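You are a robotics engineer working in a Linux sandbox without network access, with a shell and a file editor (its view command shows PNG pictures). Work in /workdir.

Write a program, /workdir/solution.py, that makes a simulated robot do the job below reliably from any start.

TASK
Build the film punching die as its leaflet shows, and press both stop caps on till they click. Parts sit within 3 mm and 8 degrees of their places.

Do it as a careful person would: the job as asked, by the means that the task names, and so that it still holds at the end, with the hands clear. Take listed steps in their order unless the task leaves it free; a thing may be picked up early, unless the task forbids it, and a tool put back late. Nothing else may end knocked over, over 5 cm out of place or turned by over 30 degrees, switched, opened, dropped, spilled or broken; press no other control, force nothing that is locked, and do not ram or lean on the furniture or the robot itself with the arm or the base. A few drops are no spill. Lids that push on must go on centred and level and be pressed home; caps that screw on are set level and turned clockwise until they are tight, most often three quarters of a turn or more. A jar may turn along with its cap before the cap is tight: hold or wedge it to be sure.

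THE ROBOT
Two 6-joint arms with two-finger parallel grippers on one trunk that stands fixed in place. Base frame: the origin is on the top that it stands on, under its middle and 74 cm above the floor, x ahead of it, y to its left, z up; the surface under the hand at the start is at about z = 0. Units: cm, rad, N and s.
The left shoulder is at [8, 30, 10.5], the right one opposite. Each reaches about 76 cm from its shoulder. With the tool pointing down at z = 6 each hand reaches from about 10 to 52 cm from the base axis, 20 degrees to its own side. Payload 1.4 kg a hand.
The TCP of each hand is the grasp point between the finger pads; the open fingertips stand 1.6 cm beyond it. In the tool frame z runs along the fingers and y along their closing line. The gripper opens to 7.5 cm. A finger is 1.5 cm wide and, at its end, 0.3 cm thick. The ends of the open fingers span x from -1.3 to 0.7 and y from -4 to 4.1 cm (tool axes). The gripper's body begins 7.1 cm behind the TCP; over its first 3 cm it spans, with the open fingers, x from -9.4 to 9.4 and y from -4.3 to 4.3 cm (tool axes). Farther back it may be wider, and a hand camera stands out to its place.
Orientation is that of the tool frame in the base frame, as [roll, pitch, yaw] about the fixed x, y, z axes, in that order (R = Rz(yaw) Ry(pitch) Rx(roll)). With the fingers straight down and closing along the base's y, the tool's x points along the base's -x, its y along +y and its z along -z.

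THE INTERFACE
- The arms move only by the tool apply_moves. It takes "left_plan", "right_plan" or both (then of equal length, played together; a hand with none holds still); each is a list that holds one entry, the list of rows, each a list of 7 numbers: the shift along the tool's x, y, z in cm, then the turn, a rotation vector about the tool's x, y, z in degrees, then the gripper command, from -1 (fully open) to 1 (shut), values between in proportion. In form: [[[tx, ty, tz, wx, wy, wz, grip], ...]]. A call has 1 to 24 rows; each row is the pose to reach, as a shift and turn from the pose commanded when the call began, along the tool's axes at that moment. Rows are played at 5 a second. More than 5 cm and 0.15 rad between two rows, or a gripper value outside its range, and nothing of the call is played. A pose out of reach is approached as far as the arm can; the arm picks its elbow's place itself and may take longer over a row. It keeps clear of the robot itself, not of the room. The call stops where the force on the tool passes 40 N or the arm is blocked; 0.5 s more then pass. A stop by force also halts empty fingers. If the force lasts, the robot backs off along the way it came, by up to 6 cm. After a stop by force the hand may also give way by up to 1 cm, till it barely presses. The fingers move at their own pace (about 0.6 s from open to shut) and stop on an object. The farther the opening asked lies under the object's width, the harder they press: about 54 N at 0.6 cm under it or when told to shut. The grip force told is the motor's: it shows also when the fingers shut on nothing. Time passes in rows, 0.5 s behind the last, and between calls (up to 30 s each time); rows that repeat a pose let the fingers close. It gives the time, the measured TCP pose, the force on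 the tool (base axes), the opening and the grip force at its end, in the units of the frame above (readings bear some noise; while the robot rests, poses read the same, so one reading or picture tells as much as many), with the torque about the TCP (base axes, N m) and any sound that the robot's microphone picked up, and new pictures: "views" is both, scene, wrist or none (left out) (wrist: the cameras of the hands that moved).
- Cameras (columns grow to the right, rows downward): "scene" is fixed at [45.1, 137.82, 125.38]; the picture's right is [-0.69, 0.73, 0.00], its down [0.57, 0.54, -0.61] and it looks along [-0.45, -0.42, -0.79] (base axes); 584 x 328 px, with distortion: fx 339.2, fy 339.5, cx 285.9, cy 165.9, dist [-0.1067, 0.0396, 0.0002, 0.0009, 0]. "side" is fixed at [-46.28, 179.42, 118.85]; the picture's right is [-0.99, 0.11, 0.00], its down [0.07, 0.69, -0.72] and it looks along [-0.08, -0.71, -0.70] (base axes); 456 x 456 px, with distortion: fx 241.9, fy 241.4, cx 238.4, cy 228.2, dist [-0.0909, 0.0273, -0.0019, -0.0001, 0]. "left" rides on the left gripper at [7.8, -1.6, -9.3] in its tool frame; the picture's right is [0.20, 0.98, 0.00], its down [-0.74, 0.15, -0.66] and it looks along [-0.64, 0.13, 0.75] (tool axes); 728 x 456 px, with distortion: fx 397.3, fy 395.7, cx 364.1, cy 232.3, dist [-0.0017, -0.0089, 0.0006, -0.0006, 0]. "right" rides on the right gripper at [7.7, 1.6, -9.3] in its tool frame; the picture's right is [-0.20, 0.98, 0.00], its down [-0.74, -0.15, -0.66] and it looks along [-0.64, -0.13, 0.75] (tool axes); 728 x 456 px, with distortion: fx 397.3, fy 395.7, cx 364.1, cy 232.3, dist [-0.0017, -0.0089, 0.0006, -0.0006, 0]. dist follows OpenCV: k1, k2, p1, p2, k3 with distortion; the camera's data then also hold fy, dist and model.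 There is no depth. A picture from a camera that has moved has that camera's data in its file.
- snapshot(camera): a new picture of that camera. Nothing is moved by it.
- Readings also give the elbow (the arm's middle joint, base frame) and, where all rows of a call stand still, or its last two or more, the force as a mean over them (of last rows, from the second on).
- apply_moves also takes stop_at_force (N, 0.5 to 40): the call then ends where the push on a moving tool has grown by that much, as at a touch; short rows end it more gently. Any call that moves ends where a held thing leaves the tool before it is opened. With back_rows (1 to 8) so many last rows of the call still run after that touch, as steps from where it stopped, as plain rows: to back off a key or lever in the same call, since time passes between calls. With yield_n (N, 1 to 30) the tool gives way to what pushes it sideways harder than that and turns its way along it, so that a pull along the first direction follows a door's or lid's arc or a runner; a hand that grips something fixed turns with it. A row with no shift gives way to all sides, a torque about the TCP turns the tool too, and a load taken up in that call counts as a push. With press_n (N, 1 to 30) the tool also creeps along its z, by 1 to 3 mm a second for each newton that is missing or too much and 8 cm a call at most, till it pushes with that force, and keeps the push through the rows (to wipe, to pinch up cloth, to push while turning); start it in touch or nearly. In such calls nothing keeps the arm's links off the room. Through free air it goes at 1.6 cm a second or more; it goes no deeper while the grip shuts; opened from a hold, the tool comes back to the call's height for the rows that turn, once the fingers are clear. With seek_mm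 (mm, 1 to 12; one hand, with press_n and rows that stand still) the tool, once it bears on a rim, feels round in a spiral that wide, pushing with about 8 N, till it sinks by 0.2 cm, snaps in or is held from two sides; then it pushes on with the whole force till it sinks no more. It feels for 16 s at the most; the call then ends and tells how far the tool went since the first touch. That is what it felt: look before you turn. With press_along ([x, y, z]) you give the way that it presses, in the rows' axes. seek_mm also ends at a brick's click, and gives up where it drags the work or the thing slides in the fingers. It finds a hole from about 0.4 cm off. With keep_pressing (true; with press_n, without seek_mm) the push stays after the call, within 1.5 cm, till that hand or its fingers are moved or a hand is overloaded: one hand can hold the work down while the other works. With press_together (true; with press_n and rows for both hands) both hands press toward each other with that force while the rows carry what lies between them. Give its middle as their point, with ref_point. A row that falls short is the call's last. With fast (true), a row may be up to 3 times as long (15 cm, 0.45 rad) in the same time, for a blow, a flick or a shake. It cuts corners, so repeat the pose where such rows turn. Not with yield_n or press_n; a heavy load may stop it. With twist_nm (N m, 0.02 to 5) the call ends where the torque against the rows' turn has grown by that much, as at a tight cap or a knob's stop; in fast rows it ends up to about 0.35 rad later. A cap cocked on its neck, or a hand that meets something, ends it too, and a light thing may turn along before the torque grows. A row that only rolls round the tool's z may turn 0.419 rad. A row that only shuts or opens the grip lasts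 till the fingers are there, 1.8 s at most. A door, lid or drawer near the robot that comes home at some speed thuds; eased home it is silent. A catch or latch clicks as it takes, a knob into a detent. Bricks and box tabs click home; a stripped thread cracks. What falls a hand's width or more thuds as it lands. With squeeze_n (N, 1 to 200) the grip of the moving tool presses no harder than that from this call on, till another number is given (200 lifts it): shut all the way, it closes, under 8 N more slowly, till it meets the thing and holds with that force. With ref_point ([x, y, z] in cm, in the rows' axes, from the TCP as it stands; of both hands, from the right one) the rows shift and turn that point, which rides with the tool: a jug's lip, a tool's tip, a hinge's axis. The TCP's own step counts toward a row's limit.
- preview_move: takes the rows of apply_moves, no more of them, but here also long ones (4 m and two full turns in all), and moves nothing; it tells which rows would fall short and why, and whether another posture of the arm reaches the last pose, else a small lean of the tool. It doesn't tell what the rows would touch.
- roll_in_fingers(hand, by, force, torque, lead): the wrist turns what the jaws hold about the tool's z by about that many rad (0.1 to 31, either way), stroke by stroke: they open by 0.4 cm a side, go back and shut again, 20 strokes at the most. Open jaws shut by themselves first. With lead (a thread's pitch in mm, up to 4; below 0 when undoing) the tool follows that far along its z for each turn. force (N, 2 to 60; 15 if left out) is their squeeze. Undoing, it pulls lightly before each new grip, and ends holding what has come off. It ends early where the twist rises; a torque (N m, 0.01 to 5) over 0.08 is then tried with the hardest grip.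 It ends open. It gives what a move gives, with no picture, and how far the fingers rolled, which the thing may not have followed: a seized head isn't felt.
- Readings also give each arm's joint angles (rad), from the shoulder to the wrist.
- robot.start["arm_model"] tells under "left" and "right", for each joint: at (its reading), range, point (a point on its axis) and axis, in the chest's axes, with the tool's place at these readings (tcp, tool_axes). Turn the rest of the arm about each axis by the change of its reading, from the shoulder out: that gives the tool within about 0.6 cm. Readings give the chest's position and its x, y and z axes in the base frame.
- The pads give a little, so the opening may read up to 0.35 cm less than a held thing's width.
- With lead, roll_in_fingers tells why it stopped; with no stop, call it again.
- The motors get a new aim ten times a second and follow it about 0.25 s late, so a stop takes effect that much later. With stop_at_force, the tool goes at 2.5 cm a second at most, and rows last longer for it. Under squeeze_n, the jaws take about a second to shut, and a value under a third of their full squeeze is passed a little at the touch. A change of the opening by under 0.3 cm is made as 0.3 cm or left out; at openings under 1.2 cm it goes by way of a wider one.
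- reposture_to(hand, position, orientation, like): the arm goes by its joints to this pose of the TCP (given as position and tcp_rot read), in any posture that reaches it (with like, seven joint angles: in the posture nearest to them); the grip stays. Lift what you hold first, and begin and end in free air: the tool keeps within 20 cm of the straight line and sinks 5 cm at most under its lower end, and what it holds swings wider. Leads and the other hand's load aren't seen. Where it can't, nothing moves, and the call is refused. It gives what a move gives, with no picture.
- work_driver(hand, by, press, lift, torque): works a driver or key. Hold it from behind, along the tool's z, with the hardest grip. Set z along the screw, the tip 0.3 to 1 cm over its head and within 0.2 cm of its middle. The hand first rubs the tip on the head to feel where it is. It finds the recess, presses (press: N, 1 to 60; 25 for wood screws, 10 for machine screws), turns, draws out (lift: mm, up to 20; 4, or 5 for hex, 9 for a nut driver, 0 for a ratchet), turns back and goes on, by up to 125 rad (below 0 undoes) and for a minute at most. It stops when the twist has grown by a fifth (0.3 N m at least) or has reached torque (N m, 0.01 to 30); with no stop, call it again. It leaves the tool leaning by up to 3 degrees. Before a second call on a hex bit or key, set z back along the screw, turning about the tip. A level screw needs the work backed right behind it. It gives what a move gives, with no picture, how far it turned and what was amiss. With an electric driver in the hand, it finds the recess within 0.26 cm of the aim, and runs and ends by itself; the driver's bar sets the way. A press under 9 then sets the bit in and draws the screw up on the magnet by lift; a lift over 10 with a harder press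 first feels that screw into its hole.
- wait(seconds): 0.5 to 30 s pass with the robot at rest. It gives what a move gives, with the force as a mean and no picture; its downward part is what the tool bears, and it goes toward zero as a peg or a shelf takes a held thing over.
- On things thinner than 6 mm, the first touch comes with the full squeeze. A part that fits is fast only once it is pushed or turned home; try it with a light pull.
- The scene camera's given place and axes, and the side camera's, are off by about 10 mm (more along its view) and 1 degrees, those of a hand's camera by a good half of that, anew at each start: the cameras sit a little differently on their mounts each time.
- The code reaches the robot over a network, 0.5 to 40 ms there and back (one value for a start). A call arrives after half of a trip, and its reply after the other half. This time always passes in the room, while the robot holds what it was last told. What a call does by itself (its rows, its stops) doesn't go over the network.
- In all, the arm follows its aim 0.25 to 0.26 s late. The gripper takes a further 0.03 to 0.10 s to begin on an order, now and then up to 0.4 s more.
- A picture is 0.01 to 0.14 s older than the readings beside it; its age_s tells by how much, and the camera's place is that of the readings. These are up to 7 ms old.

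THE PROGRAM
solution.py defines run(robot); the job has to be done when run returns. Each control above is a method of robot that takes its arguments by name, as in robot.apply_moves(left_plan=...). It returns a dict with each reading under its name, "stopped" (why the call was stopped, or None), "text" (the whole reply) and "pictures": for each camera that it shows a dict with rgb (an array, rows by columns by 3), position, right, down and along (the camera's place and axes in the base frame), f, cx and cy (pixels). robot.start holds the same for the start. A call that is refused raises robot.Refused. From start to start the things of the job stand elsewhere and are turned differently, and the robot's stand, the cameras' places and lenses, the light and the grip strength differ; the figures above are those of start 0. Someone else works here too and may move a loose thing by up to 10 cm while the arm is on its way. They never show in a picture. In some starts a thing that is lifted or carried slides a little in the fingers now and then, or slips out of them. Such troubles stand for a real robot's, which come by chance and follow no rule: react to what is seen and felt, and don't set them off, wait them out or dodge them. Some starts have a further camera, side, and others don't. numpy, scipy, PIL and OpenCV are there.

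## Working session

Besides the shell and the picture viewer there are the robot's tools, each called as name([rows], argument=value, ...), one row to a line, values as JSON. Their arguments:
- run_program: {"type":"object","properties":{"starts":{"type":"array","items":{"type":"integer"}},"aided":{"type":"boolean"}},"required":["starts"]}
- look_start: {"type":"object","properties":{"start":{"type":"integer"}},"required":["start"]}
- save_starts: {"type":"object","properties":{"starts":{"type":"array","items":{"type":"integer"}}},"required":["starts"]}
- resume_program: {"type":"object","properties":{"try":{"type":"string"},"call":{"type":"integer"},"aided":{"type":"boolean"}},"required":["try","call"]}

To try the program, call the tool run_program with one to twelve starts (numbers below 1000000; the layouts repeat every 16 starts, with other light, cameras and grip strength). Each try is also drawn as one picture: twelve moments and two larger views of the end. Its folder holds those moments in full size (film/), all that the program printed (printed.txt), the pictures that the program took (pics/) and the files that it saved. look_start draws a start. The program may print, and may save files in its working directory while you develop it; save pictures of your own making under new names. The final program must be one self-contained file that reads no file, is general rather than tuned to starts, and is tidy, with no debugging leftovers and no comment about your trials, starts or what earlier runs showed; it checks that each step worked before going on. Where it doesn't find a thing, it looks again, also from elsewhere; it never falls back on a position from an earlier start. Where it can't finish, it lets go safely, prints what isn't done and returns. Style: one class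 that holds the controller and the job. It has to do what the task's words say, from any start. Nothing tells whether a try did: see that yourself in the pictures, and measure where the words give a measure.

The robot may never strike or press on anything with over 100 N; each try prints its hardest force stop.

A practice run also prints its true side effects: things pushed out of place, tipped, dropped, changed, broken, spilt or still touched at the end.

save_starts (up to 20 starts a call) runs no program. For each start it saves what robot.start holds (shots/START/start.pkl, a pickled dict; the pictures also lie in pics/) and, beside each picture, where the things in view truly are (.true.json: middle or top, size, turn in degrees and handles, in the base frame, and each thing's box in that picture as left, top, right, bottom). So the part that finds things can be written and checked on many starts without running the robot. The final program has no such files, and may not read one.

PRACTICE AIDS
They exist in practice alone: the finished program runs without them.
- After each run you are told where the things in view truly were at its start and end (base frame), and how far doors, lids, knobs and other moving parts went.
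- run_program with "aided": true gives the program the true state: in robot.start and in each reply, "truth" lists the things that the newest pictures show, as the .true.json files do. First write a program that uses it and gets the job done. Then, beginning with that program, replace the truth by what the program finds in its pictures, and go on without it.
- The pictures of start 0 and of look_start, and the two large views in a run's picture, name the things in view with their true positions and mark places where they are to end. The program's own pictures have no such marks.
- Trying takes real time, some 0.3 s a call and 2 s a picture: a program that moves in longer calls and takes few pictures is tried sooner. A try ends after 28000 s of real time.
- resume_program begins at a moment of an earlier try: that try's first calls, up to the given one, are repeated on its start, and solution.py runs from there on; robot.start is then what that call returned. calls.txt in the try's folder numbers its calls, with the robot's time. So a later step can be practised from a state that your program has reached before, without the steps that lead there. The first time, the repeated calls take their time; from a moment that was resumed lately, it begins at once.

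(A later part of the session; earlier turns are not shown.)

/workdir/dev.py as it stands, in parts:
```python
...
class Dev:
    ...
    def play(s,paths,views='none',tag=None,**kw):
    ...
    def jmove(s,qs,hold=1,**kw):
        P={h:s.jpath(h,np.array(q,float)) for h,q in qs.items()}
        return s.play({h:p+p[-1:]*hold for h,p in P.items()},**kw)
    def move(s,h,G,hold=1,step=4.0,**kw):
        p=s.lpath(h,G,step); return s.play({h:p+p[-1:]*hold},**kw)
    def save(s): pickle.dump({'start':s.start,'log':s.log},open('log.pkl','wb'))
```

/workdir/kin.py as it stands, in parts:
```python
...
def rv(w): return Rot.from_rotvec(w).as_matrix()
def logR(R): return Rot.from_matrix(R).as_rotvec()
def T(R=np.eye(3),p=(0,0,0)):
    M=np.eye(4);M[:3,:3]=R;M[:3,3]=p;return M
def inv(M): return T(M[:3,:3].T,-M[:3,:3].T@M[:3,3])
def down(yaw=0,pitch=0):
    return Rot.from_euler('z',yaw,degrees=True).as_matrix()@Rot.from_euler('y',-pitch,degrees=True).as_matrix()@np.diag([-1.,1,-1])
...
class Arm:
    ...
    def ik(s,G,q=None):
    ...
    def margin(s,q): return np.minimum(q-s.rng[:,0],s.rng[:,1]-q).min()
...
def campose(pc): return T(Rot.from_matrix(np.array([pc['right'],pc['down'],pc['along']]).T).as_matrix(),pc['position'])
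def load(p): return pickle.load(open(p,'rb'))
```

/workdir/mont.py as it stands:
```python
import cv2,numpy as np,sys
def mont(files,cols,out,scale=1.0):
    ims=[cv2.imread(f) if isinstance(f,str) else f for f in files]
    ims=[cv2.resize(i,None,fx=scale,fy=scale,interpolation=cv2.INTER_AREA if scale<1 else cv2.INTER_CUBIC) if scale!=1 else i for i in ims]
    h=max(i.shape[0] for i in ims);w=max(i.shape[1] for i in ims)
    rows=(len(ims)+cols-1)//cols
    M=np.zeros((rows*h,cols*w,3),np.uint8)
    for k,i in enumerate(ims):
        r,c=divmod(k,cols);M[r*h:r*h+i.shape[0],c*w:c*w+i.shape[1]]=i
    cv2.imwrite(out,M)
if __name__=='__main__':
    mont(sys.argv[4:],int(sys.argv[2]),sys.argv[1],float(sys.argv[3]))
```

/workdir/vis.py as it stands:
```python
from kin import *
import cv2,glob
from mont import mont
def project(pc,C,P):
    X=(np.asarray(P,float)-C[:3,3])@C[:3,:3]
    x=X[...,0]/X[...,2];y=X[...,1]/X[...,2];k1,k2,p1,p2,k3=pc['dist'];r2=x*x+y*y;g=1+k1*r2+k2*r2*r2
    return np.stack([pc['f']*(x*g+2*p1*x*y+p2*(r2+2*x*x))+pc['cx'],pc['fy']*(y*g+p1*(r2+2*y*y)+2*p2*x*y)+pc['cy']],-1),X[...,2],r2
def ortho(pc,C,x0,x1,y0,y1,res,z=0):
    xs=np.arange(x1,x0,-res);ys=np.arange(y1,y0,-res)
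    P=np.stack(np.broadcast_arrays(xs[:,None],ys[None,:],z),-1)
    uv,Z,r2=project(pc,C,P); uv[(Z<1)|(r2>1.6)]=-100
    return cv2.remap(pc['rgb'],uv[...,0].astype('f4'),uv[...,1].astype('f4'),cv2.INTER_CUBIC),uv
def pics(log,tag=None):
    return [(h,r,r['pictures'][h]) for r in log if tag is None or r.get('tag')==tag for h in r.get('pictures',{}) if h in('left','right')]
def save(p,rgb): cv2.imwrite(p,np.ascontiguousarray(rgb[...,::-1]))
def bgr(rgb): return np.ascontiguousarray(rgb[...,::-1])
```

View /workdir/v/a.png

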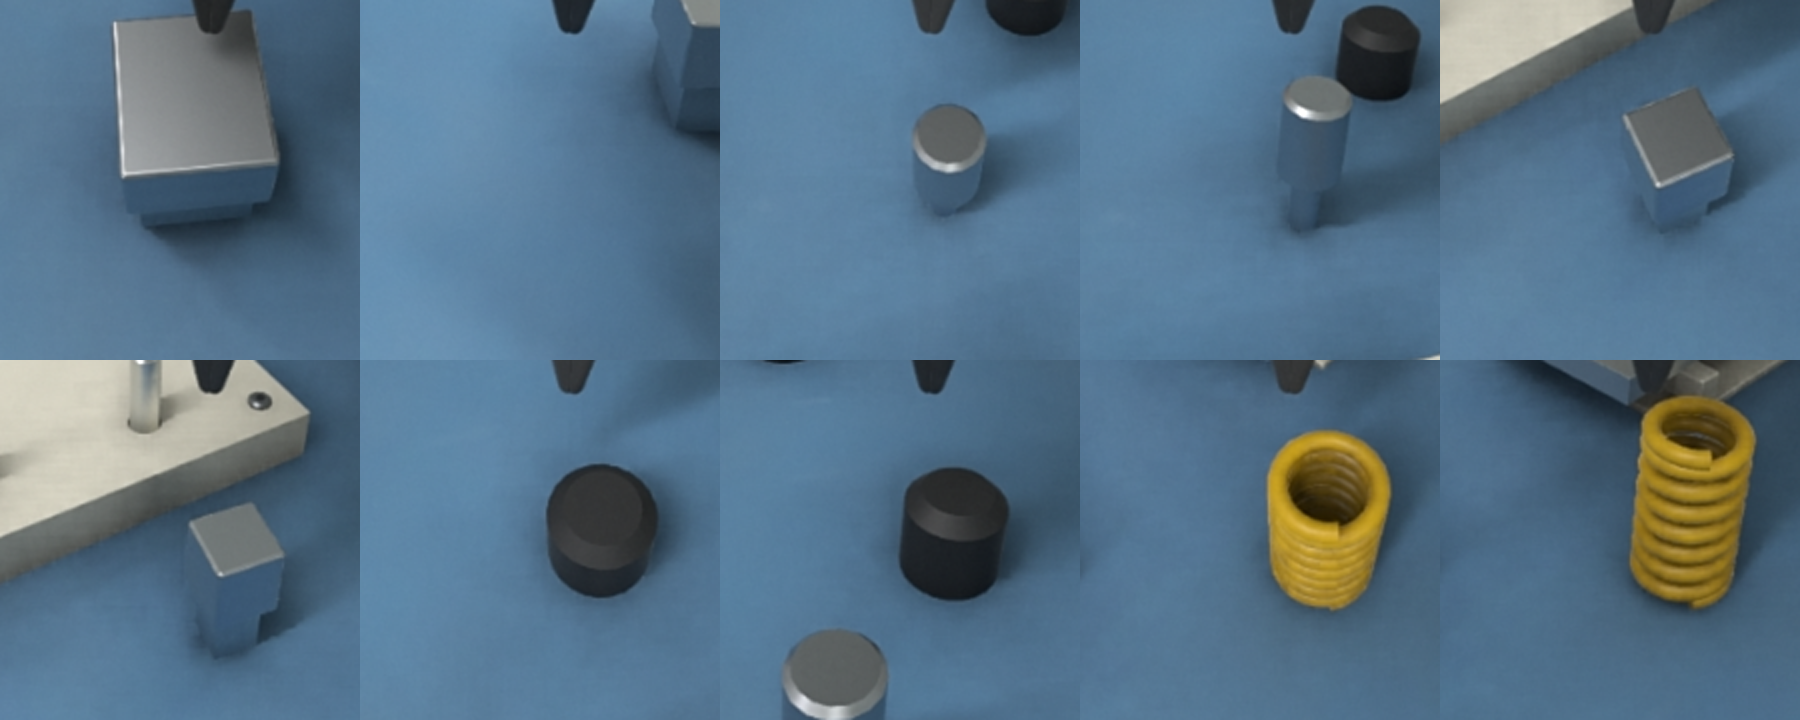

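View /workdir/v/b.png

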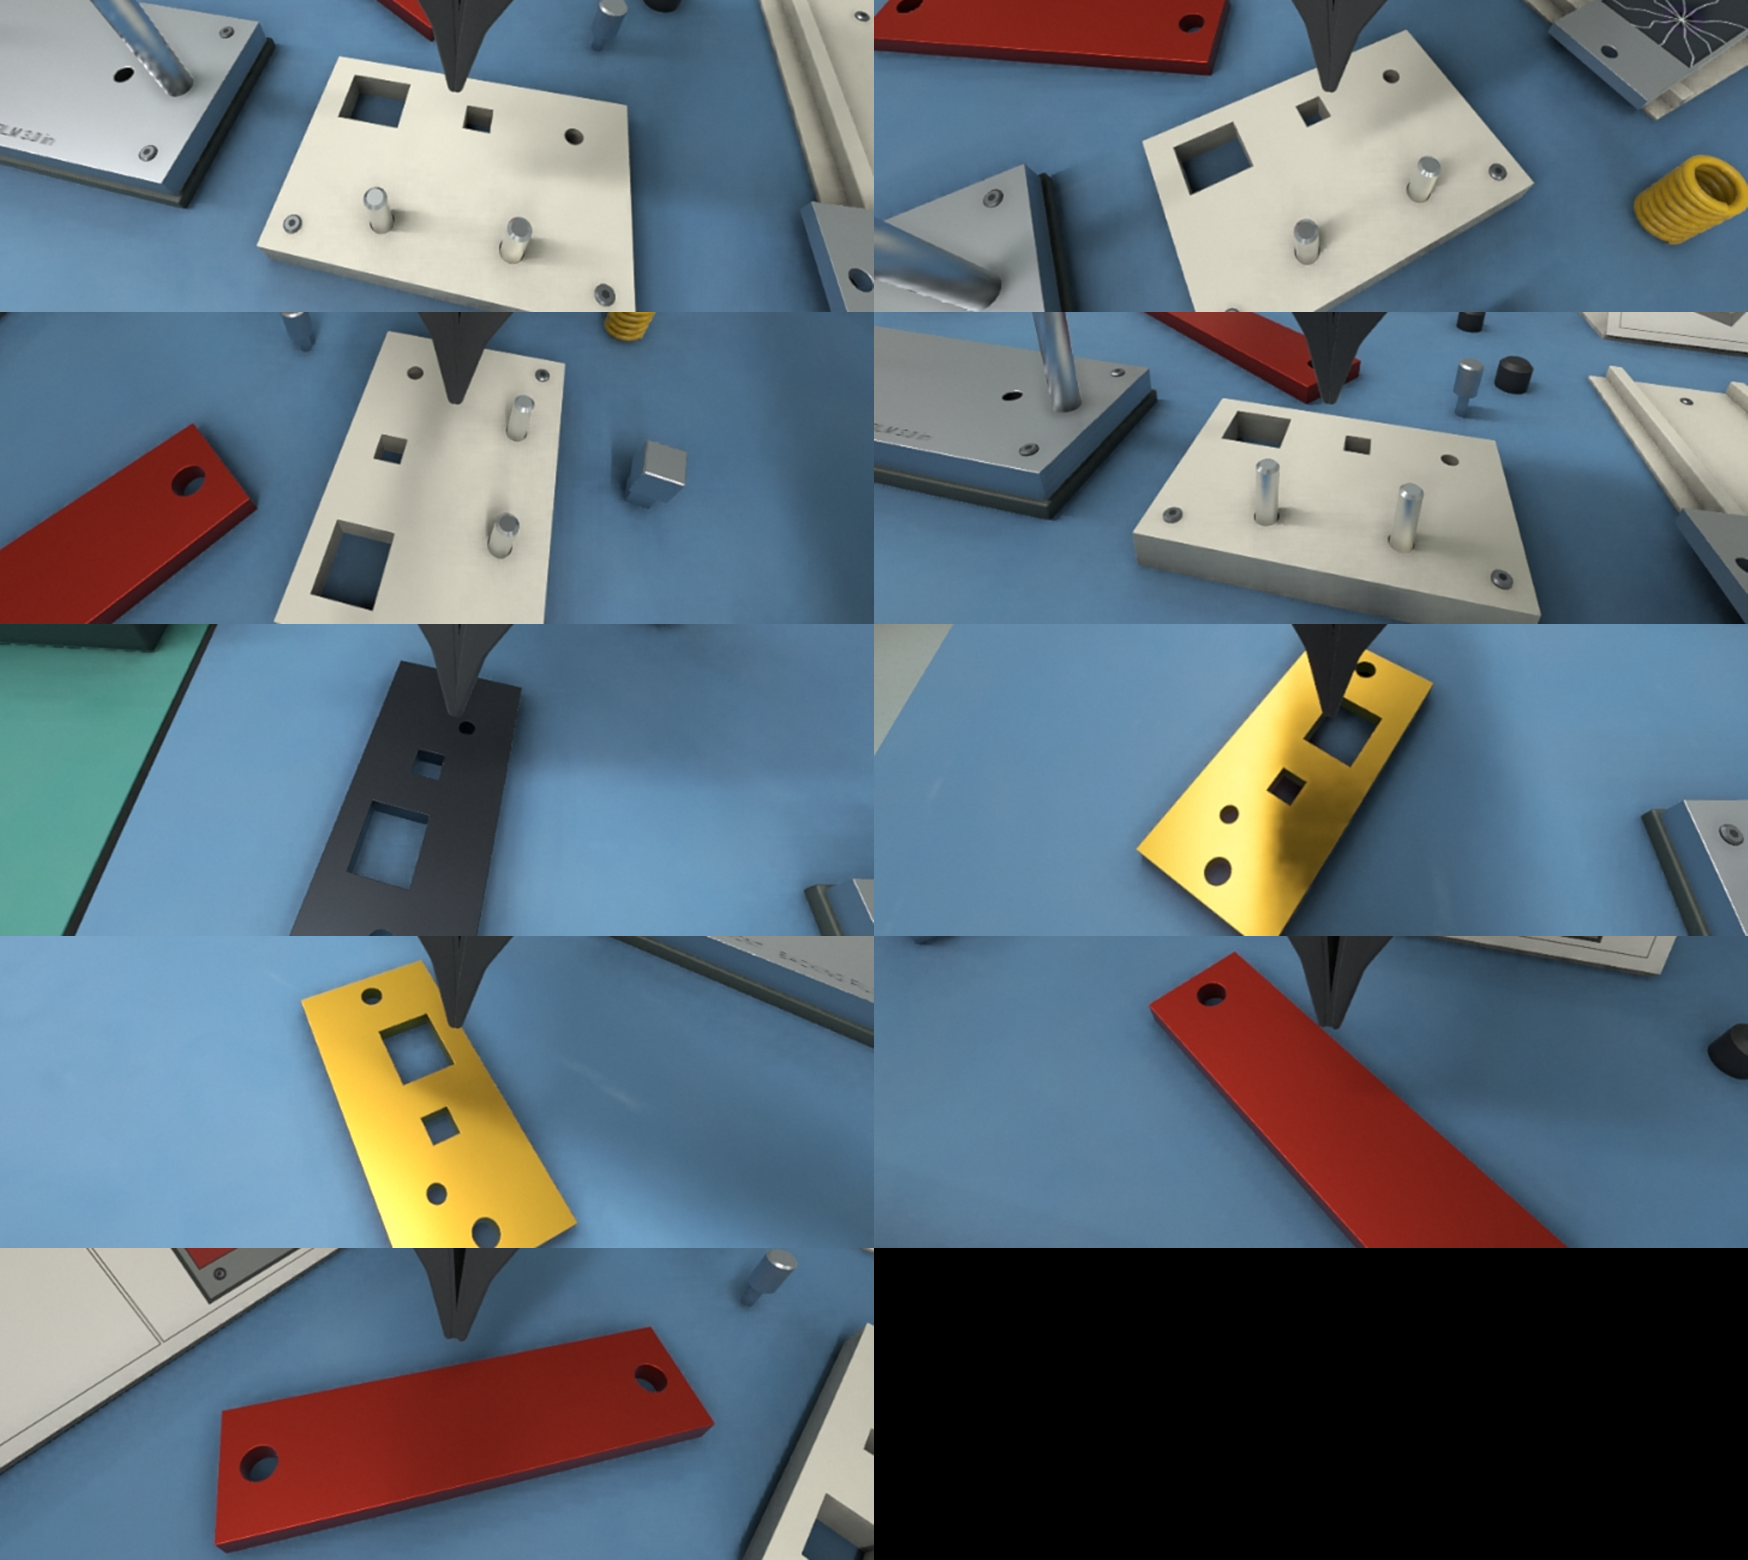

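```bash
cd /workdir
cat > edge.py <<'E'
from vis import *
def seg(a,b,step=0.25,inset=0.1):
    a,b=np.array(a,float),np.array(b,float);L=np.linalg.norm(b-a);return a,b
class Shape:
    def __init__(s): s.P=[];s.D=[];s.rods=[];s.boxes=[];s.cyls=[]
    def line(s,a,b,n):
        a,b=np.array(a,float),np.array(b,float);t=(np.arange(n)+1)/(n+1)
        s.P.append(a+t[:,None]*(b-a));s.D.append(np.tile((b-a)/np.linalg.norm(b-a),(n,1)))
    def rect(s,cx,cy,lx,ly,z,nx,ny):
        c=[(cx-lx/2,cy-ly/2,z),(cx+lx/2,cy-ly/2,z),(cx+lx/2,cy+ly/2,z),(cx-lx/2,cy+ly/2,z)]
        for i in range(4): s.line(c[i],c[(i+1)%4],ny if i%2 else nx)
    def ring(s,x,y,r,z,n):
        t=np.arange(n)*2*np.pi/n;s.P.append(np.c_[x+r*np.cos(t),y+r*np.sin(t),z+0*t]);s.D.append(np.c_[-np.sin(t),np.cos(t),0*t])
    def box(s,cx,cy,lx,ly,z0,z1,nx,ny,nz=0,top=True,bottom=True):
        s.boxes.append((cx,cy,lx/2,ly/2,z0,z1))
        if top: s.rect(cx,cy,lx,ly,z1,nx,ny)
        if bottom: s.rect(cx,cy,lx,ly,z0,max(nx//2,2),max(ny//2,2))
        if nz:
            for a in(-1,1):
                for b in(-1,1): s.line((cx+a*lx/2,cy+b*ly/2,z0),(cx+a*lx/2,cy+b*ly/2,z1),nz)
    def rod(s,x,y,r,z0,z1,n): s.rods.append((x,y,r,z0,z1,n));s.cyls.append((x,y,r,z0,z1))
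    def points(s,eye):
        P=list(s.P);D=list(s.D)
        for x,y,r,z0,z1,n in s.rods:
            d=eye[:2]-(x,y);a=np.arctan2(d[1],d[0]);b=np.arccos(min(1,r/np.linalg.norm(d)));z=z0+(z1-z0)*(np.arange(n)+1)/(n+1)
            for g in(a-b,a+b): P.append(np.c_[x+r*np.cos(g)+0*z,y+r*np.sin(g)+0*z,z]);D.append(np.tile([0,0,1.],(n,1)))
        return np.vstack(P),np.vstack(D)
    def hides(s,eye,P,eps=0.03):
        d=P-eye;d=np.where(np.abs(d)<1e-9,1e-9,d);h=np.zeros(len(P),bool)
        for cx,cy,hx,hy,z0,z1 in s.boxes:
            a=(np.array([cx-hx,cy-hy,z0])+eps-eye)/d;b=(np.array([cx+hx,cy+hy,z1])-eps-eye)/d
            t0=np.minimum(a,b).max(1);t1=np.maximum(a,b).min(1);h|=(t0<t1)&(t0<1)&(t1>0)
        for x,y,r,z0,z1 in s.cyls:
            o=eye[:2]-(x,y);A=(d[:,:2]**2).sum(1);B=d[:,:2]@o;Q=B*B-A*(o@o-(r-eps)**2);q=np.sqrt(np.maximum(Q,0))
            a=(z0+eps-eye[2])/d[:,2];b=(z1-eps-eye[2])/d[:,2]
            t0=np.maximum((-B-q)/A,np.minimum(a,b));t1=np.minimum((-B+q)/A,np.maximum(a,b));h|=(Q>0)&(t0<t1)&(t0<1)&(t1>0)
        return h
def ap(M,P): return P@M[:3,:3].T+M[:3,3]
def visible(pc,C,objs,mask):
    out=[]
    for i,(sh,M) in enumerate(objs):
        P,D=sh.points(ap(inv(M),C[:3,3]));W=ap(M,P);uv,Z,r2=project(pc,C,W)
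        ok=(Z>1)&(r2<1.5)&(uv[:,0]>4)&(uv[:,0]<723)&(uv[:,1]>4)&(uv[:,1]<451)
        ok[ok]&=~mask[uv[ok,1].round().astype(int),uv[ok,0].round().astype(int)]
        for s2,M2 in objs:
            if ok.any(): I=inv(M2);ok[ok]&=~s2.hides(ap(I,C[:3,3]),ap(I,W[ok]))
        t=project(pc,C,ap(M,P+0.01*D))[0]-uv;t/=np.linalg.norm(t,axis=1)[:,None]+1e-12
        out.append((ok,uv,np.c_[-t[:,1],t[:,0]]))
    return out
def search(img,uv,n,R,sig):
    s=np.arange(-2*R-4,2*R+5)*.5;t=np.c_[n[:,1],-n[:,0]];prof=0
    for k in(-1,0,1):
        p=(uv+k*t)[:,None]+s[None,:,None]*n[:,None]
        prof=prof+cv2.remap(img,p[...,0].astype('f4'),p[...,1].astype('f4'),cv2.INTER_CUBIC,borderMode=cv2.BORDER_REPLICATE)/3
    g=(prof[:,4:]-prof[:,:-4]+prof[:,3:-1]-prof[:,1:-3])/3;m=np.linalg.norm(g,axis=2);s=s[2:-2]
    rel=m/(np.linalg.norm(prof[:,2:-2],axis=2)*.02+2.5)
    pk=(m[:,1:-1]>=m[:,:-2])&(m[:,1:-1]>m[:,2:]);sc=np.where(pk,np.sqrt(rel[:,1:-1])*np.exp(-.5*(s[1:-1]/sig)**2),0)
    i=sc.argmax(1)+1;k=np.arange(len(uv));a,b,c=m[k,i-1],m[k,i],m[k,i+1]
    off=s[i]+.25*(a-c)/np.minimum(a-2*b+c,-1e-6);w=np.clip((rel[k,i]-.7)/2,0,1)*pk[k,i-1]
    return np.where(w>0,off,0),w
def shift(img,uv,n,R):
    g=cv2.GaussianBlur(img,(0,0),1.5);gx=cv2.Sobel(g,-1,1,0)/8;gy=cv2.Sobel(g,-1,0,1)/8
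    S=np.zeros((2*R+1,2*R+1));a=np.round(np.arctan2(n[:,1],n[:,0])/np.pi*12).astype(int)%12
    for k in np.unique(a):
        t=k*np.pi/12;m=np.linalg.norm(gx*np.cos(t)+gy*np.sin(t),axis=2);m=np.pad(m/(m+5),R)
        for u,v in uv[a==k].round().astype(int): S+=m[v:v+2*R+1,u:u+2*R+1]
    v,u=np.unravel_index(S.argmax(),S.shape);return np.array([u-R,v-R]),S.max()/len(uv)
def step(C,x): return C@T(rv(x[3:]),x[:3])
def draw(pc,C,objs,mask,scale=2):
    im=cv2.resize(bgr(pc['rgb']),None,fx=scale,fy=scale,interpolation=cv2.INTER_CUBIC)
    for ok,uv,n in visible(pc,C,objs,mask):
        for p in uv[ok]: cv2.circle(im,tuple(np.round(((p+.5)*scale-.5)*16).astype(int)),14,(0,255,0),-1,cv2.LINE_AA,4)
    return im
E
cat > geom.py <<'E'
from edge import *
G0=dict(bx=27.,by=39.,bL=20.,bW=9.,bH=2.1,sub=.6,subm=.3,py=7.7,pr=.6,pH=8.7,pc=.17,hy=4.8,hr=.43,sx=3.3,sy=8.7,sr=.38,
 rx=26.,ry=20.,rL=14.,rW=9.,rH=1.5,wx=2.2,wy=4.3,wL=2.6,wW=2.2,qx=2.2,qy=-.3,qL=1.1,ox=2.2,oy=-4.5,orr=.37,rsx=-3.3,rsy=5.8,dc=.1,
 kh=4.8,khr=.46,kwx=2.,kwy=0.,kwL=2.6,kwW=2.2,kqx=-1.2,kqy=0.,kqL=1.1,kox=-3.1,koy=.9,kor=.35,redh=7.7,redr=.65)
def base(g):
    s=Shape();s.box(0,0,g['bW'],g['bL'],g['sub'],g['bH'],20,40,bottom=False)
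    s.boxes.append((0,0,g['bW']/2+g['subm'],g['bL']/2+g['subm'],0,g['sub']))
    for a in(-1,1):
        s.rod(0,a*g['py'],g['pr'],g['bH'],g['pH']-g['pc'],14);s.ring(0,a*g['py'],g['pr']-g['pc'],g['pH'],14)
        s.ring(0,a*g['hy'],g['hr'],g['bH'],20)
        for b in(-1,1): s.ring(b*g['sx'],a*g['sy'],g['sr'],g['bH']+.03,12)
    return s
def rack(g):
    s=Shape();z=g['rH'];s.box(0,0,g['rW'],g['rL'],0,z,18,28)
    s.rect(g['wx'],g['wy'],g['wW'],g['wL'],z,7,7);s.rect(g['qx'],g['qy'],g['qL'],g['qL'],z,4,4);s.ring(g['ox'],g['oy'],g['orr'],z,12)
    for a in(-1,1): s.ring(g['rsx'],a*g['rsy'],g['sr'],z+.03,12)
    return s
def dowel(g):
    s=Shape();s.rod(0,0,.4,1.5,4-g['dc'],8);s.ring(0,0,.4-g['dc'],4,12);return s
def plate(g,h):
    s=Shape();s.box(0,0,12,5.6,0,h,28,14)
    for a in(-1,1): s.ring(a*g['kh'],0,g['khr'],h,16)
    s.rect(g['kwx'],g['kwy'],g['kwL'],g['kwW'],h,7,7);s.rect(g['kqx'],g['kqy'],g['kqL'],g['kqL'],h,4,4);s.ring(g['kox'],g['koy'],g['kor'],h,12)
    return s
def red(g):
    s=Shape();s.box(0,0,18.4,4.8,0,1.2,36,10)
    for a in(-1,1): s.ring(a*g['redh'],0,g['redr'],1.2,20)
    return s
def pose(x,y,yaw=0,z=0): return T(rv([0,0,np.radians(yaw)]),(x,y,z))
def scene(g,things,off=0):
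    o=[(base(g),pose(g['bx'],g['by']+off)),(rack(g),pose(g['rx'],g['ry']+off))]+[(dowel(g),pose(23.9,y+off)) for y in(22.4,17.6)]
    for t in things:
        f={'black die plate':lambda:plate(g,1.),'brass guide plate':lambda:plate(g,.8),'red top plate':lambda:red(g)}.get(t['name'])
        if f: o.append((f(),pose(*t['centre'][:2],t['yaw'])))
    return o
v,u=np.mgrid[:456,:728];MASK=(v>160+np.abs(u-352)*1.1)
E
python3 - <<'E'
from geom import *
D=load('runs/008_start0/log.pkl');TR=load('truth.pkl')
o=scene(G0,TR[0]);L=[]
for t,i in (('base',0),('rack',0),('brass',1),('base',8)):
    h,r,pc=pics(D['log'],t)[i];C=campose(pc);img=pc['rgb'].astype('f4')
    V=visible(pc,C,o,MASK);d,sc=shift(img,np.vstack([uv[ok] for ok,uv,n in V]),np.vstack([n[ok] for ok,uv,n in V]),45);print(d,sc)
    C=step(C,np.r_[0,0,0,d[1]/420,-d[0]/420,0]);L.append(draw(pc,C,o,MASK,1.3)[:420])
mont(L,2,'v/a.png')
E
```

```text
[-6 12] 0.3969866439213293
[-24   7] 0.46951247018536746
[13 12] 0.4692495942357128
[ 3 20] 0.4057633998435268
```

View /workdir/v/a.png

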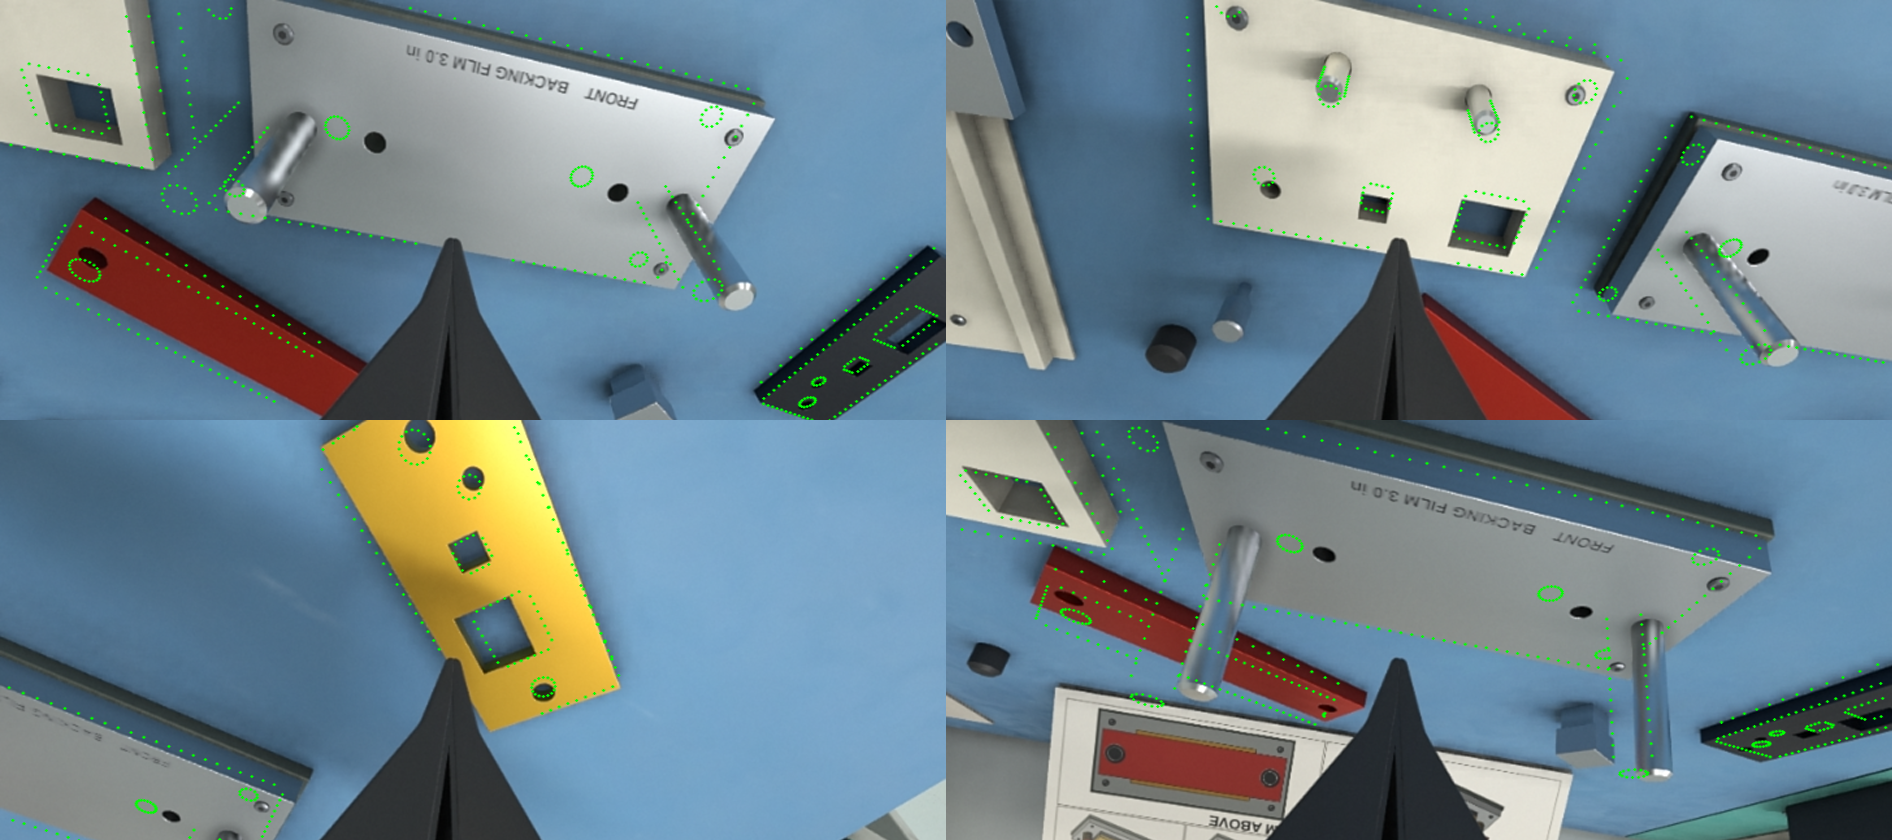

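```bash
cd /workdir; cat > ba.py <<'E'
from geom import *
np.set_printoptions(precision=2,suppress=True,linewidth=170)
def ba(views,scenef,g,free,sched,verbose=True,prior=(1.,.05)):
    """views: list of dict(pc,C,img,mask,key)"""
    for R,sig,fr in sched:
        names=free if fr else []
        H=np.eye(len(names))*5.;b=np.zeros(len(names));blocks=[];tot=[]
        cache={}
        for v in views:
            if v['key'] not in cache:
                cache[v['key']]=[scenef(g,v['key'])]+[scenef({**g,k:g[k]+1e-3},v['key']) for k in names]
            S=cache[v['key']];o=S[0];pc,C=v['pc'],v['C']
            V=visible(pc,C,o,v['mask']);ok=np.concatenate([a[0] for a in V]);uv=np.vstack([a[1] for a in V])[ok];n=np.vstack([a[2] for a in V])[ok]
            off,w=search(v['img'],uv,n,R,sig)
            def W(o): return np.vstack([ap(M,sh.points(ap(inv(M),C[:3,3]))[0]) for sh,M in o])[ok]
            P=W(o)
            Jc=np.stack([((project(pc,step(C,e*1e-4),P)[0]-uv)*n).sum(1)/1e-4 for e in np.eye(6)],1)
            Jg=np.stack([((project(pc,C,W(s))[0]-uv)*n).sum(1)/1e-3 for s in S[1:]],1) if names else np.zeros((len(uv),0))
            w0=w.copy();w=w/(1+(off/(sig*.4))**2)
            D=inv(v['C0'])@C;x0=np.r_[D[:3,3],logR(D[:3,:3])];Pr=np.diag([1/prior[0]**2]*3+[1/prior[1]**2]*3)*max(1,sig)**2
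            A=Jc.T@(Jc*w[:,None])+Pr;B=Jc.T@(Jg*w[:,None]);a=Jc.T@(w*off)-Pr@x0;Ai=np.linalg.inv(A)
            H+=Jg.T@(Jg*w[:,None])-B.T@Ai@B;b+=Jg.T@(w*off)-B.T@Ai@a;blocks.append((Ai,B,a));tot.append(off[w0>.3]);v['res']=np.median(np.abs(off[w0>.3]));v['n']=(w0>.3).sum();v['cov']=Ai
        dg=np.linalg.solve(H,b) if names else np.zeros(0)
        for k,x in zip(names,dg): g[k]+=x
        for v,(Ai,B,a) in zip(views,blocks): v['C']=step(v['C'],Ai@(a-B@dg))
        if verbose: print(R,sig,np.median(np.abs(np.concatenate(tot))).round(3),end='; ')
    return g
def mkview(pc,key,o,mask=MASK,R=45):
    C=campose(pc);img=pc['rgb'].astype('f4');C0=C.copy()
    V=visible(pc,C,o,mask);uv=np.vstack([uv[ok] for ok,uv,n in V]);n=np.vstack([n[ok] for ok,uv,n in V])
    if len(uv)<60: return None
    d,sc=shift(img,uv,n,R)
    return dict(pc=pc,C=step(C,np.r_[0,0,0,d[1]/420,-d[0]/420,0]),C0=C0,img=img,mask=mask,key=key)
if __name__=='__main__':
    D=load('runs/008_start0/log.pkl');TR=load('truth.pkl')
    g=dict(G0);g.update(by=40.,rL=13.2,wx=2.5,qx=2.5,ox=2.5,kwy=-.4,rx=26.1,oy=-4.3,wy=4.2,kh=4.9)
    sf=lambda g,k:scene(g,TR[0])
    views=[mkview(pc,0,sf(g,0)) for t in('base','rack','brass','black','red','square','spring') for h,r,pc in pics(D['log'],t)];views=[v for v in views if v]
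    free=[k for k in g if k not in('sub','subm','pc','dc')]
    ba(views,sf,g,free,[(14,8,0)]*3+[(12,8,1)]*5+[(8,4,1)]*5+[(4,2,1)]*4+[(3,1.2,1)]*4)
    print();print({k:round(float(x),3) for k,x in g.items()});print([round(float(v['res']),2) for v in views])
    pickle.dump(g,open('g1.pkl','wb'))
    mont([draw(views[i]['pc'],views[i]['C'],sf(g,0),MASK,1.3)[:400] for i in(0,9,14,8)],2,'v/a.png')
E
time python3 ba.py
```

```text
14 8 2.803; 14 8 2.05; 14 8 1.573; 12 8 1.421; 12 8 0.887; 12 8 0.739; 12 8 0.622; 12 8 0.547; 8 4 0.475; 8 4 0.408; 8 4 0.395; 8 4 0.382; 8 4 0.38; 4 2 0.347; 4 2 0.319; 4 2 0.306; 4 2 0.3; 3 1.2 0.283; 3 1.2 0.271; 3 1.2 0.261; 3 1.2 0.257; 
{'bx': 27.333, 'by': 40.383, 'bL': 19.632, 'bW': 9.152, 'bH': 1.894, 'sub': 0.6, 'subm': 0.3, 'py': 7.777, 'pr': 0.573, 'pH': 8.653, 'pc': 0.17, 'hy': 4.917, 'hr': 0.045, 'sx': 3.511, 'sy': 8.888, 'sr': 0.357, 'rx': 26.511, 'ry': 19.982, 'rL': 13.242, 'rW': 8.857, 'rH': 1.58, 'wx': 2.41, 'wy': 4.22, 'wL': 2.655, 'wW': 2.276, 'qx': 2.425, 'qy': -0.385, 'qL': 1.155, 'ox': 2.421, 'oy': -4.412, 'orr': 0.376, 'rsx': -3.412, 'rsy': 5.625, 'dc': 0.1, 'kh': 4.999, 'khr': 0.428, 'kwx': 1.946, 'kwy': -0.699, 'kwL': 2.555, 'kwW': 2.178, 'kqx': -1.302, 'kqy': -0.202, 'kqL': 1.058, 'kox': -3.309, 'koy': 0.902, 'kor': 0.32, 'redh': 7.809, 'redr': 0.636}
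[0.21, 0.27, 0.31, 0.15, 0.26, 0.53, 0.35, 0.4, 0.43, 0.28, 0.28, 0.18, 0.31, 0.23, 0.23, 0.11, 0.07, 0.13, 0.16, 0.19, 0.12, 0.11]
real	0m13.537s
user	0m18.301s
sys	0m0.663s
```

View /workdir/v/a.png

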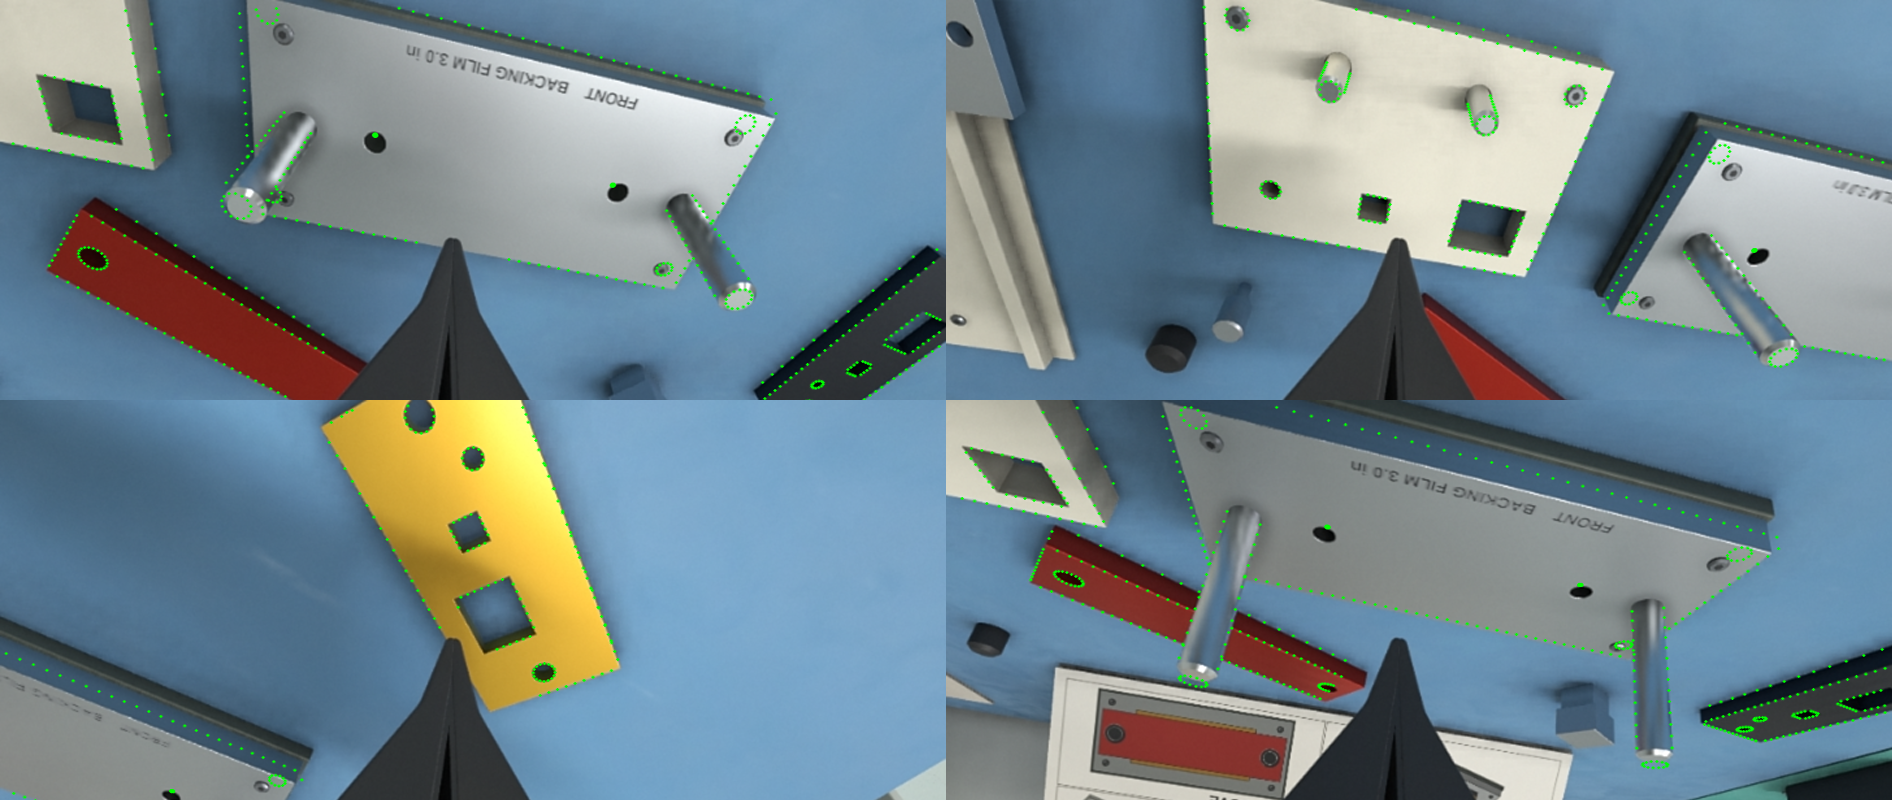

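```bash
cd /workdir; cat > ba2.py <<'E'
from ba import *
D=load('runs/008_start0/log.pkl');TR=load('truth.pkl')
g=load('g1.pkl');g.update(bx=27.8,by=40.5,bL=19.2,bW=8.4,hy=5.,hr=.42,py=7.8,pH=8.4,sx=3.2,sy=8.6,bH=2.,pr=.6)
sf=lambda g,k:scene(g,TR[0])
views=[mkview(pc,0,sf(g,0)) for t in('base','rack','brass','black','red','square','spring') for h,r,pc in pics(D['log'],t)];views=[v for v in views if v]
free=[k for k in g if k not in('sub','subm','pc','dc')]
ba(views,sf,g,['bx','by','bH','pH','bL','bW'],[(14,8,0)]*3+[(12,8,1)]*5)
ba(views,sf,g,free,[(8,4,1)]*5+[(4,2,1)]*4)
ba(views,sf,g,free+['pc','dc'],[(3,1.2,1)]*6)
print();print({k:round(float(x),3) for k,x in g.items()});print([round(float(v['res']),2) for v in views])
pickle.dump(g,open('g2.pkl','wb'))
for v in views:
    D=inv(v['C0'])@v['C'];print(D[:3,3],np.degrees(logR(v['C'][:3,:3]@v['C0'][:3,:3].T)))
mont([draw(views[i]['pc'],views[i]['C'],sf(g,0),MASK,1.3)[:400] for i in(0,8)],2,'v/a.png')
E
python3 ba2.py
```

```text
14 8 2.31; 14 8 1.098; 14 8 0.782; 12 8 0.656; 12 8 0.419; 12 8 0.319; 12 8 0.271; 12 8 0.256; 8 4 0.245; 8 4 0.209; 8 4 0.202; 8 4 0.198; 8 4 0.197; 4 2 0.194; 4 2 0.184; 4 2 0.183; 4 2 0.182; 3 1.2 0.18; 3 1.2 0.171; 3 1.2 0.167; 3 1.2 0.165; 3 1.2 0.164; 3 1.2 0.162; 
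{'bx': 27.501, 'by': 40.527, 'bL': 19.203, 'bW': 8.399, 'bH': 2.186, 'sub': 0.6, 'subm': 0.3, 'py': 7.814, 'pr': 0.587, 'pH': 8.473, 'pc': 0.141, 'hy': 5.004, 'hr': 0.411, 'sx': 3.194, 'sy': 8.41, 'sr': 0.351, 'rx': 26.522, 'ry': 19.991, 'rL': 13.223, 'rW': 8.832, 'rH': 1.583, 'wx': 2.404, 'wy': 4.204, 'wL': 2.656, 'wW': 2.269, 'qx': 2.413, 'qy': -0.401, 'qL': 1.154, 'ox': 2.406, 'oy': -4.412, 'orr': 0.374, 'rsx': -3.403, 'rsy': 5.616, 'dc': 0.124, 'kh': 4.993, 'khr': 0.428, 'kwx': 1.945, 'kwy': -0.698, 'kwL': 2.554, 'kwW': 2.178, 'kqx': -1.305, 'kqy': -0.203, 'kqL': 1.056, 'kox': -3.313, 'koy': 0.899, 'kor': 0.319, 'redh': 7.81, 'redr': 0.637}
[0.16, 0.21, 0.14, 0.15, 0.16, 0.18, 0.35, 0.16, 0.19, 0.12, 0.17, 0.15, 0.14, 0.24, 0.19, 0.15, 0.07, 0.13, 0.15, 0.14, 0.13, 0.13]
[ 0.33  0.38 -0.29] [-0.97  1.71  0.62]
[ 0.26  0.34 -0.18] [-1.42  1.6   0.62]
[ 0.48  0.39 -0.37] [-0.5   1.73  0.85]
[ 0.32  0.1  -0.49] [-1.77  0.99  0.53]
[ 0.53  0.2  -0.13] [-0.04  1.53  0.94]
[ 0.18  0.03 -0.24] [-1.99  1.64  0.57]
[0.18 0.06 0.09] [-0.74  1.48  0.89]
[ 0.46  0.39 -0.33] [-0.53  1.68  0.84]
[ 0.13 -0.02 -0.21] [-1.96  1.77  0.61]
[ 0.57  0.41 -0.25] [0.75 1.45 0.82]
[ 0.74  0.39 -0.37] [1.38 1.15 0.89]
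[ 0.69  0.22 -0.57] [2.05 0.44 0.91]
[ 0.77  0.11 -0.11] [0.96 1.37 0.59]
[-0.09 -0.26 -0.51] [-3.24 -0.32  0.75]
[-0.14  0.1   0.08] [-2.87  0.52  1.05]
[0.13 0.15 0.18] [-2.03  1.29  0.92]
[ 0.28  0.6  -0.38] [0.06 2.34 1.14]
[ 0.72  0.3  -0.36] [0.38 1.94 1.03]
[ 0.8   0.34 -0.35] [1.86 0.78 0.53]
[ 0.88  0.11 -0.32] [1.82 1.04 0.57]
[ 0.92  0.24 -0.35] [2.42 0.11 0.7 ]
[ 1.08  0.03 -0.44] [2.41 0.6  0.57]
```

View /workdir/v/a.png

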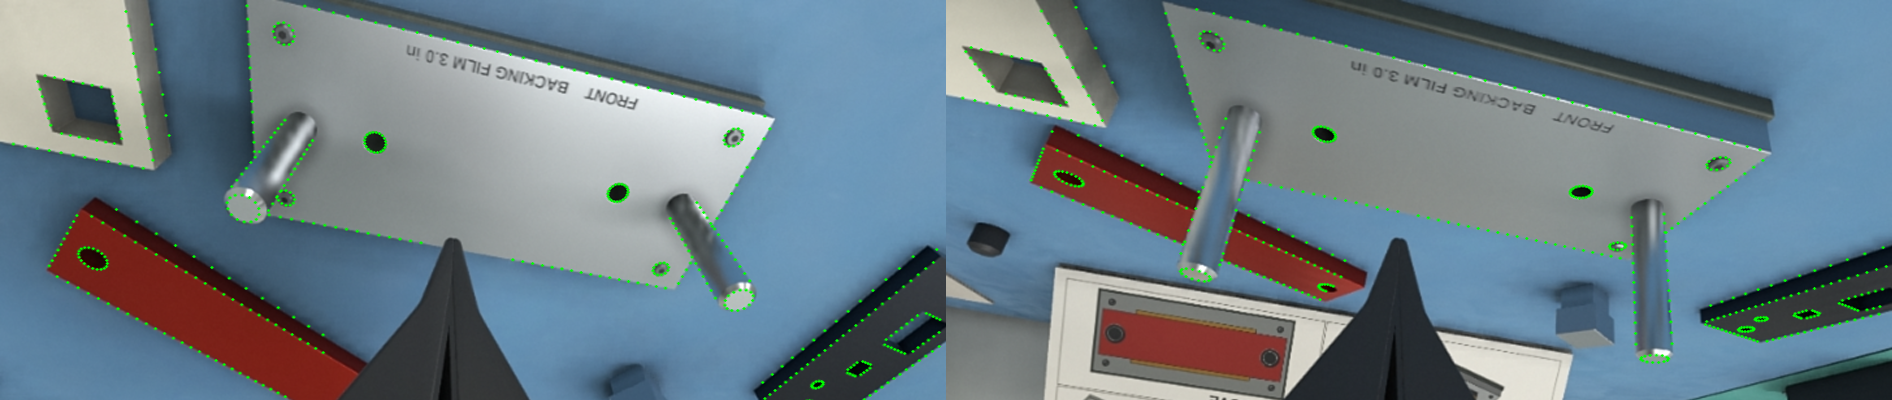

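```bash
cd /workdir
cat > solution.py <<'E'
import sys; sys.path.insert(0,'/workdir')
from dev import *
def aim(d,h,P,dist,yaw,pitch,px=(364,110),roll=0):
    A=d.arm[h]; R=down(yaw,pitch)@rv([np.radians(roll),0,0]); ray=np.array([(px[0]-364)/397,(px[1]-232)/397,1]); ray/=np.linalg.norm(ray)
    loc=A.cam[:3,3]+A.cam[:3,:3]@ray*dist
    return T(R,np.array(P)-R@loc)
def run(robot):
    d=Dev(robot); rng=np.random.default_rng(1)
    off=[t for t in robot.start['truth'] if t['name']=='cracked screen'][0]['centre'][1]-.5
    for g in (-1,0,1):
        d.g={'left':g,'right':g}; d.play({h:[d.cmd[h]]*4 for h in d.cmd},views='wrist',tag='fingers')
    home=[0,-0.1,1.72,1.44,1.57,0]
    d.jmove({'left':home,'right':home})
    for h in ('left','right'):
        A=d.arm[h]
        if abs(A.pt[0][1]-off-30)>35: continue
        n=0
        while n<30:
            P=(27+rng.uniform(-4,4),off+rng.uniform(17,47),2); a=np.degrees(np.arctan2(P[1]-A.pt[0][1],P[0]-6))
            G=aim(d,h,P,rng.uniform(20,30),a+rng.uniform(-105,105),rng.uniform(-5,20),roll=rng.uniform(-15,15)); q,e=A.ik(G)
            if e>.01 or G[2,3]<12.5 or A.margin(q)<.04 or q[2]>2.15: continue
            d.jmove({h:q},views='wrist',hold=2,tag='rand'); n+=1
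        G=T(down(np.degrees(np.arctan2(off+36-A.pt[0][1],21))*.5),(29,off+36,12.5)); d.move(h,G,views='wrist',tag='step0',hold=3)
        for ax in range(3):
            for s in [1]*6+[-1]*10+[1]*4:
                G=G.copy(); G[ax,3]+=.1*s; d.move(h,G,views='wrist',tag='step',hold=1)
        d.jmove({h:home})
    d.save()
E
```

```text
(no output)
```

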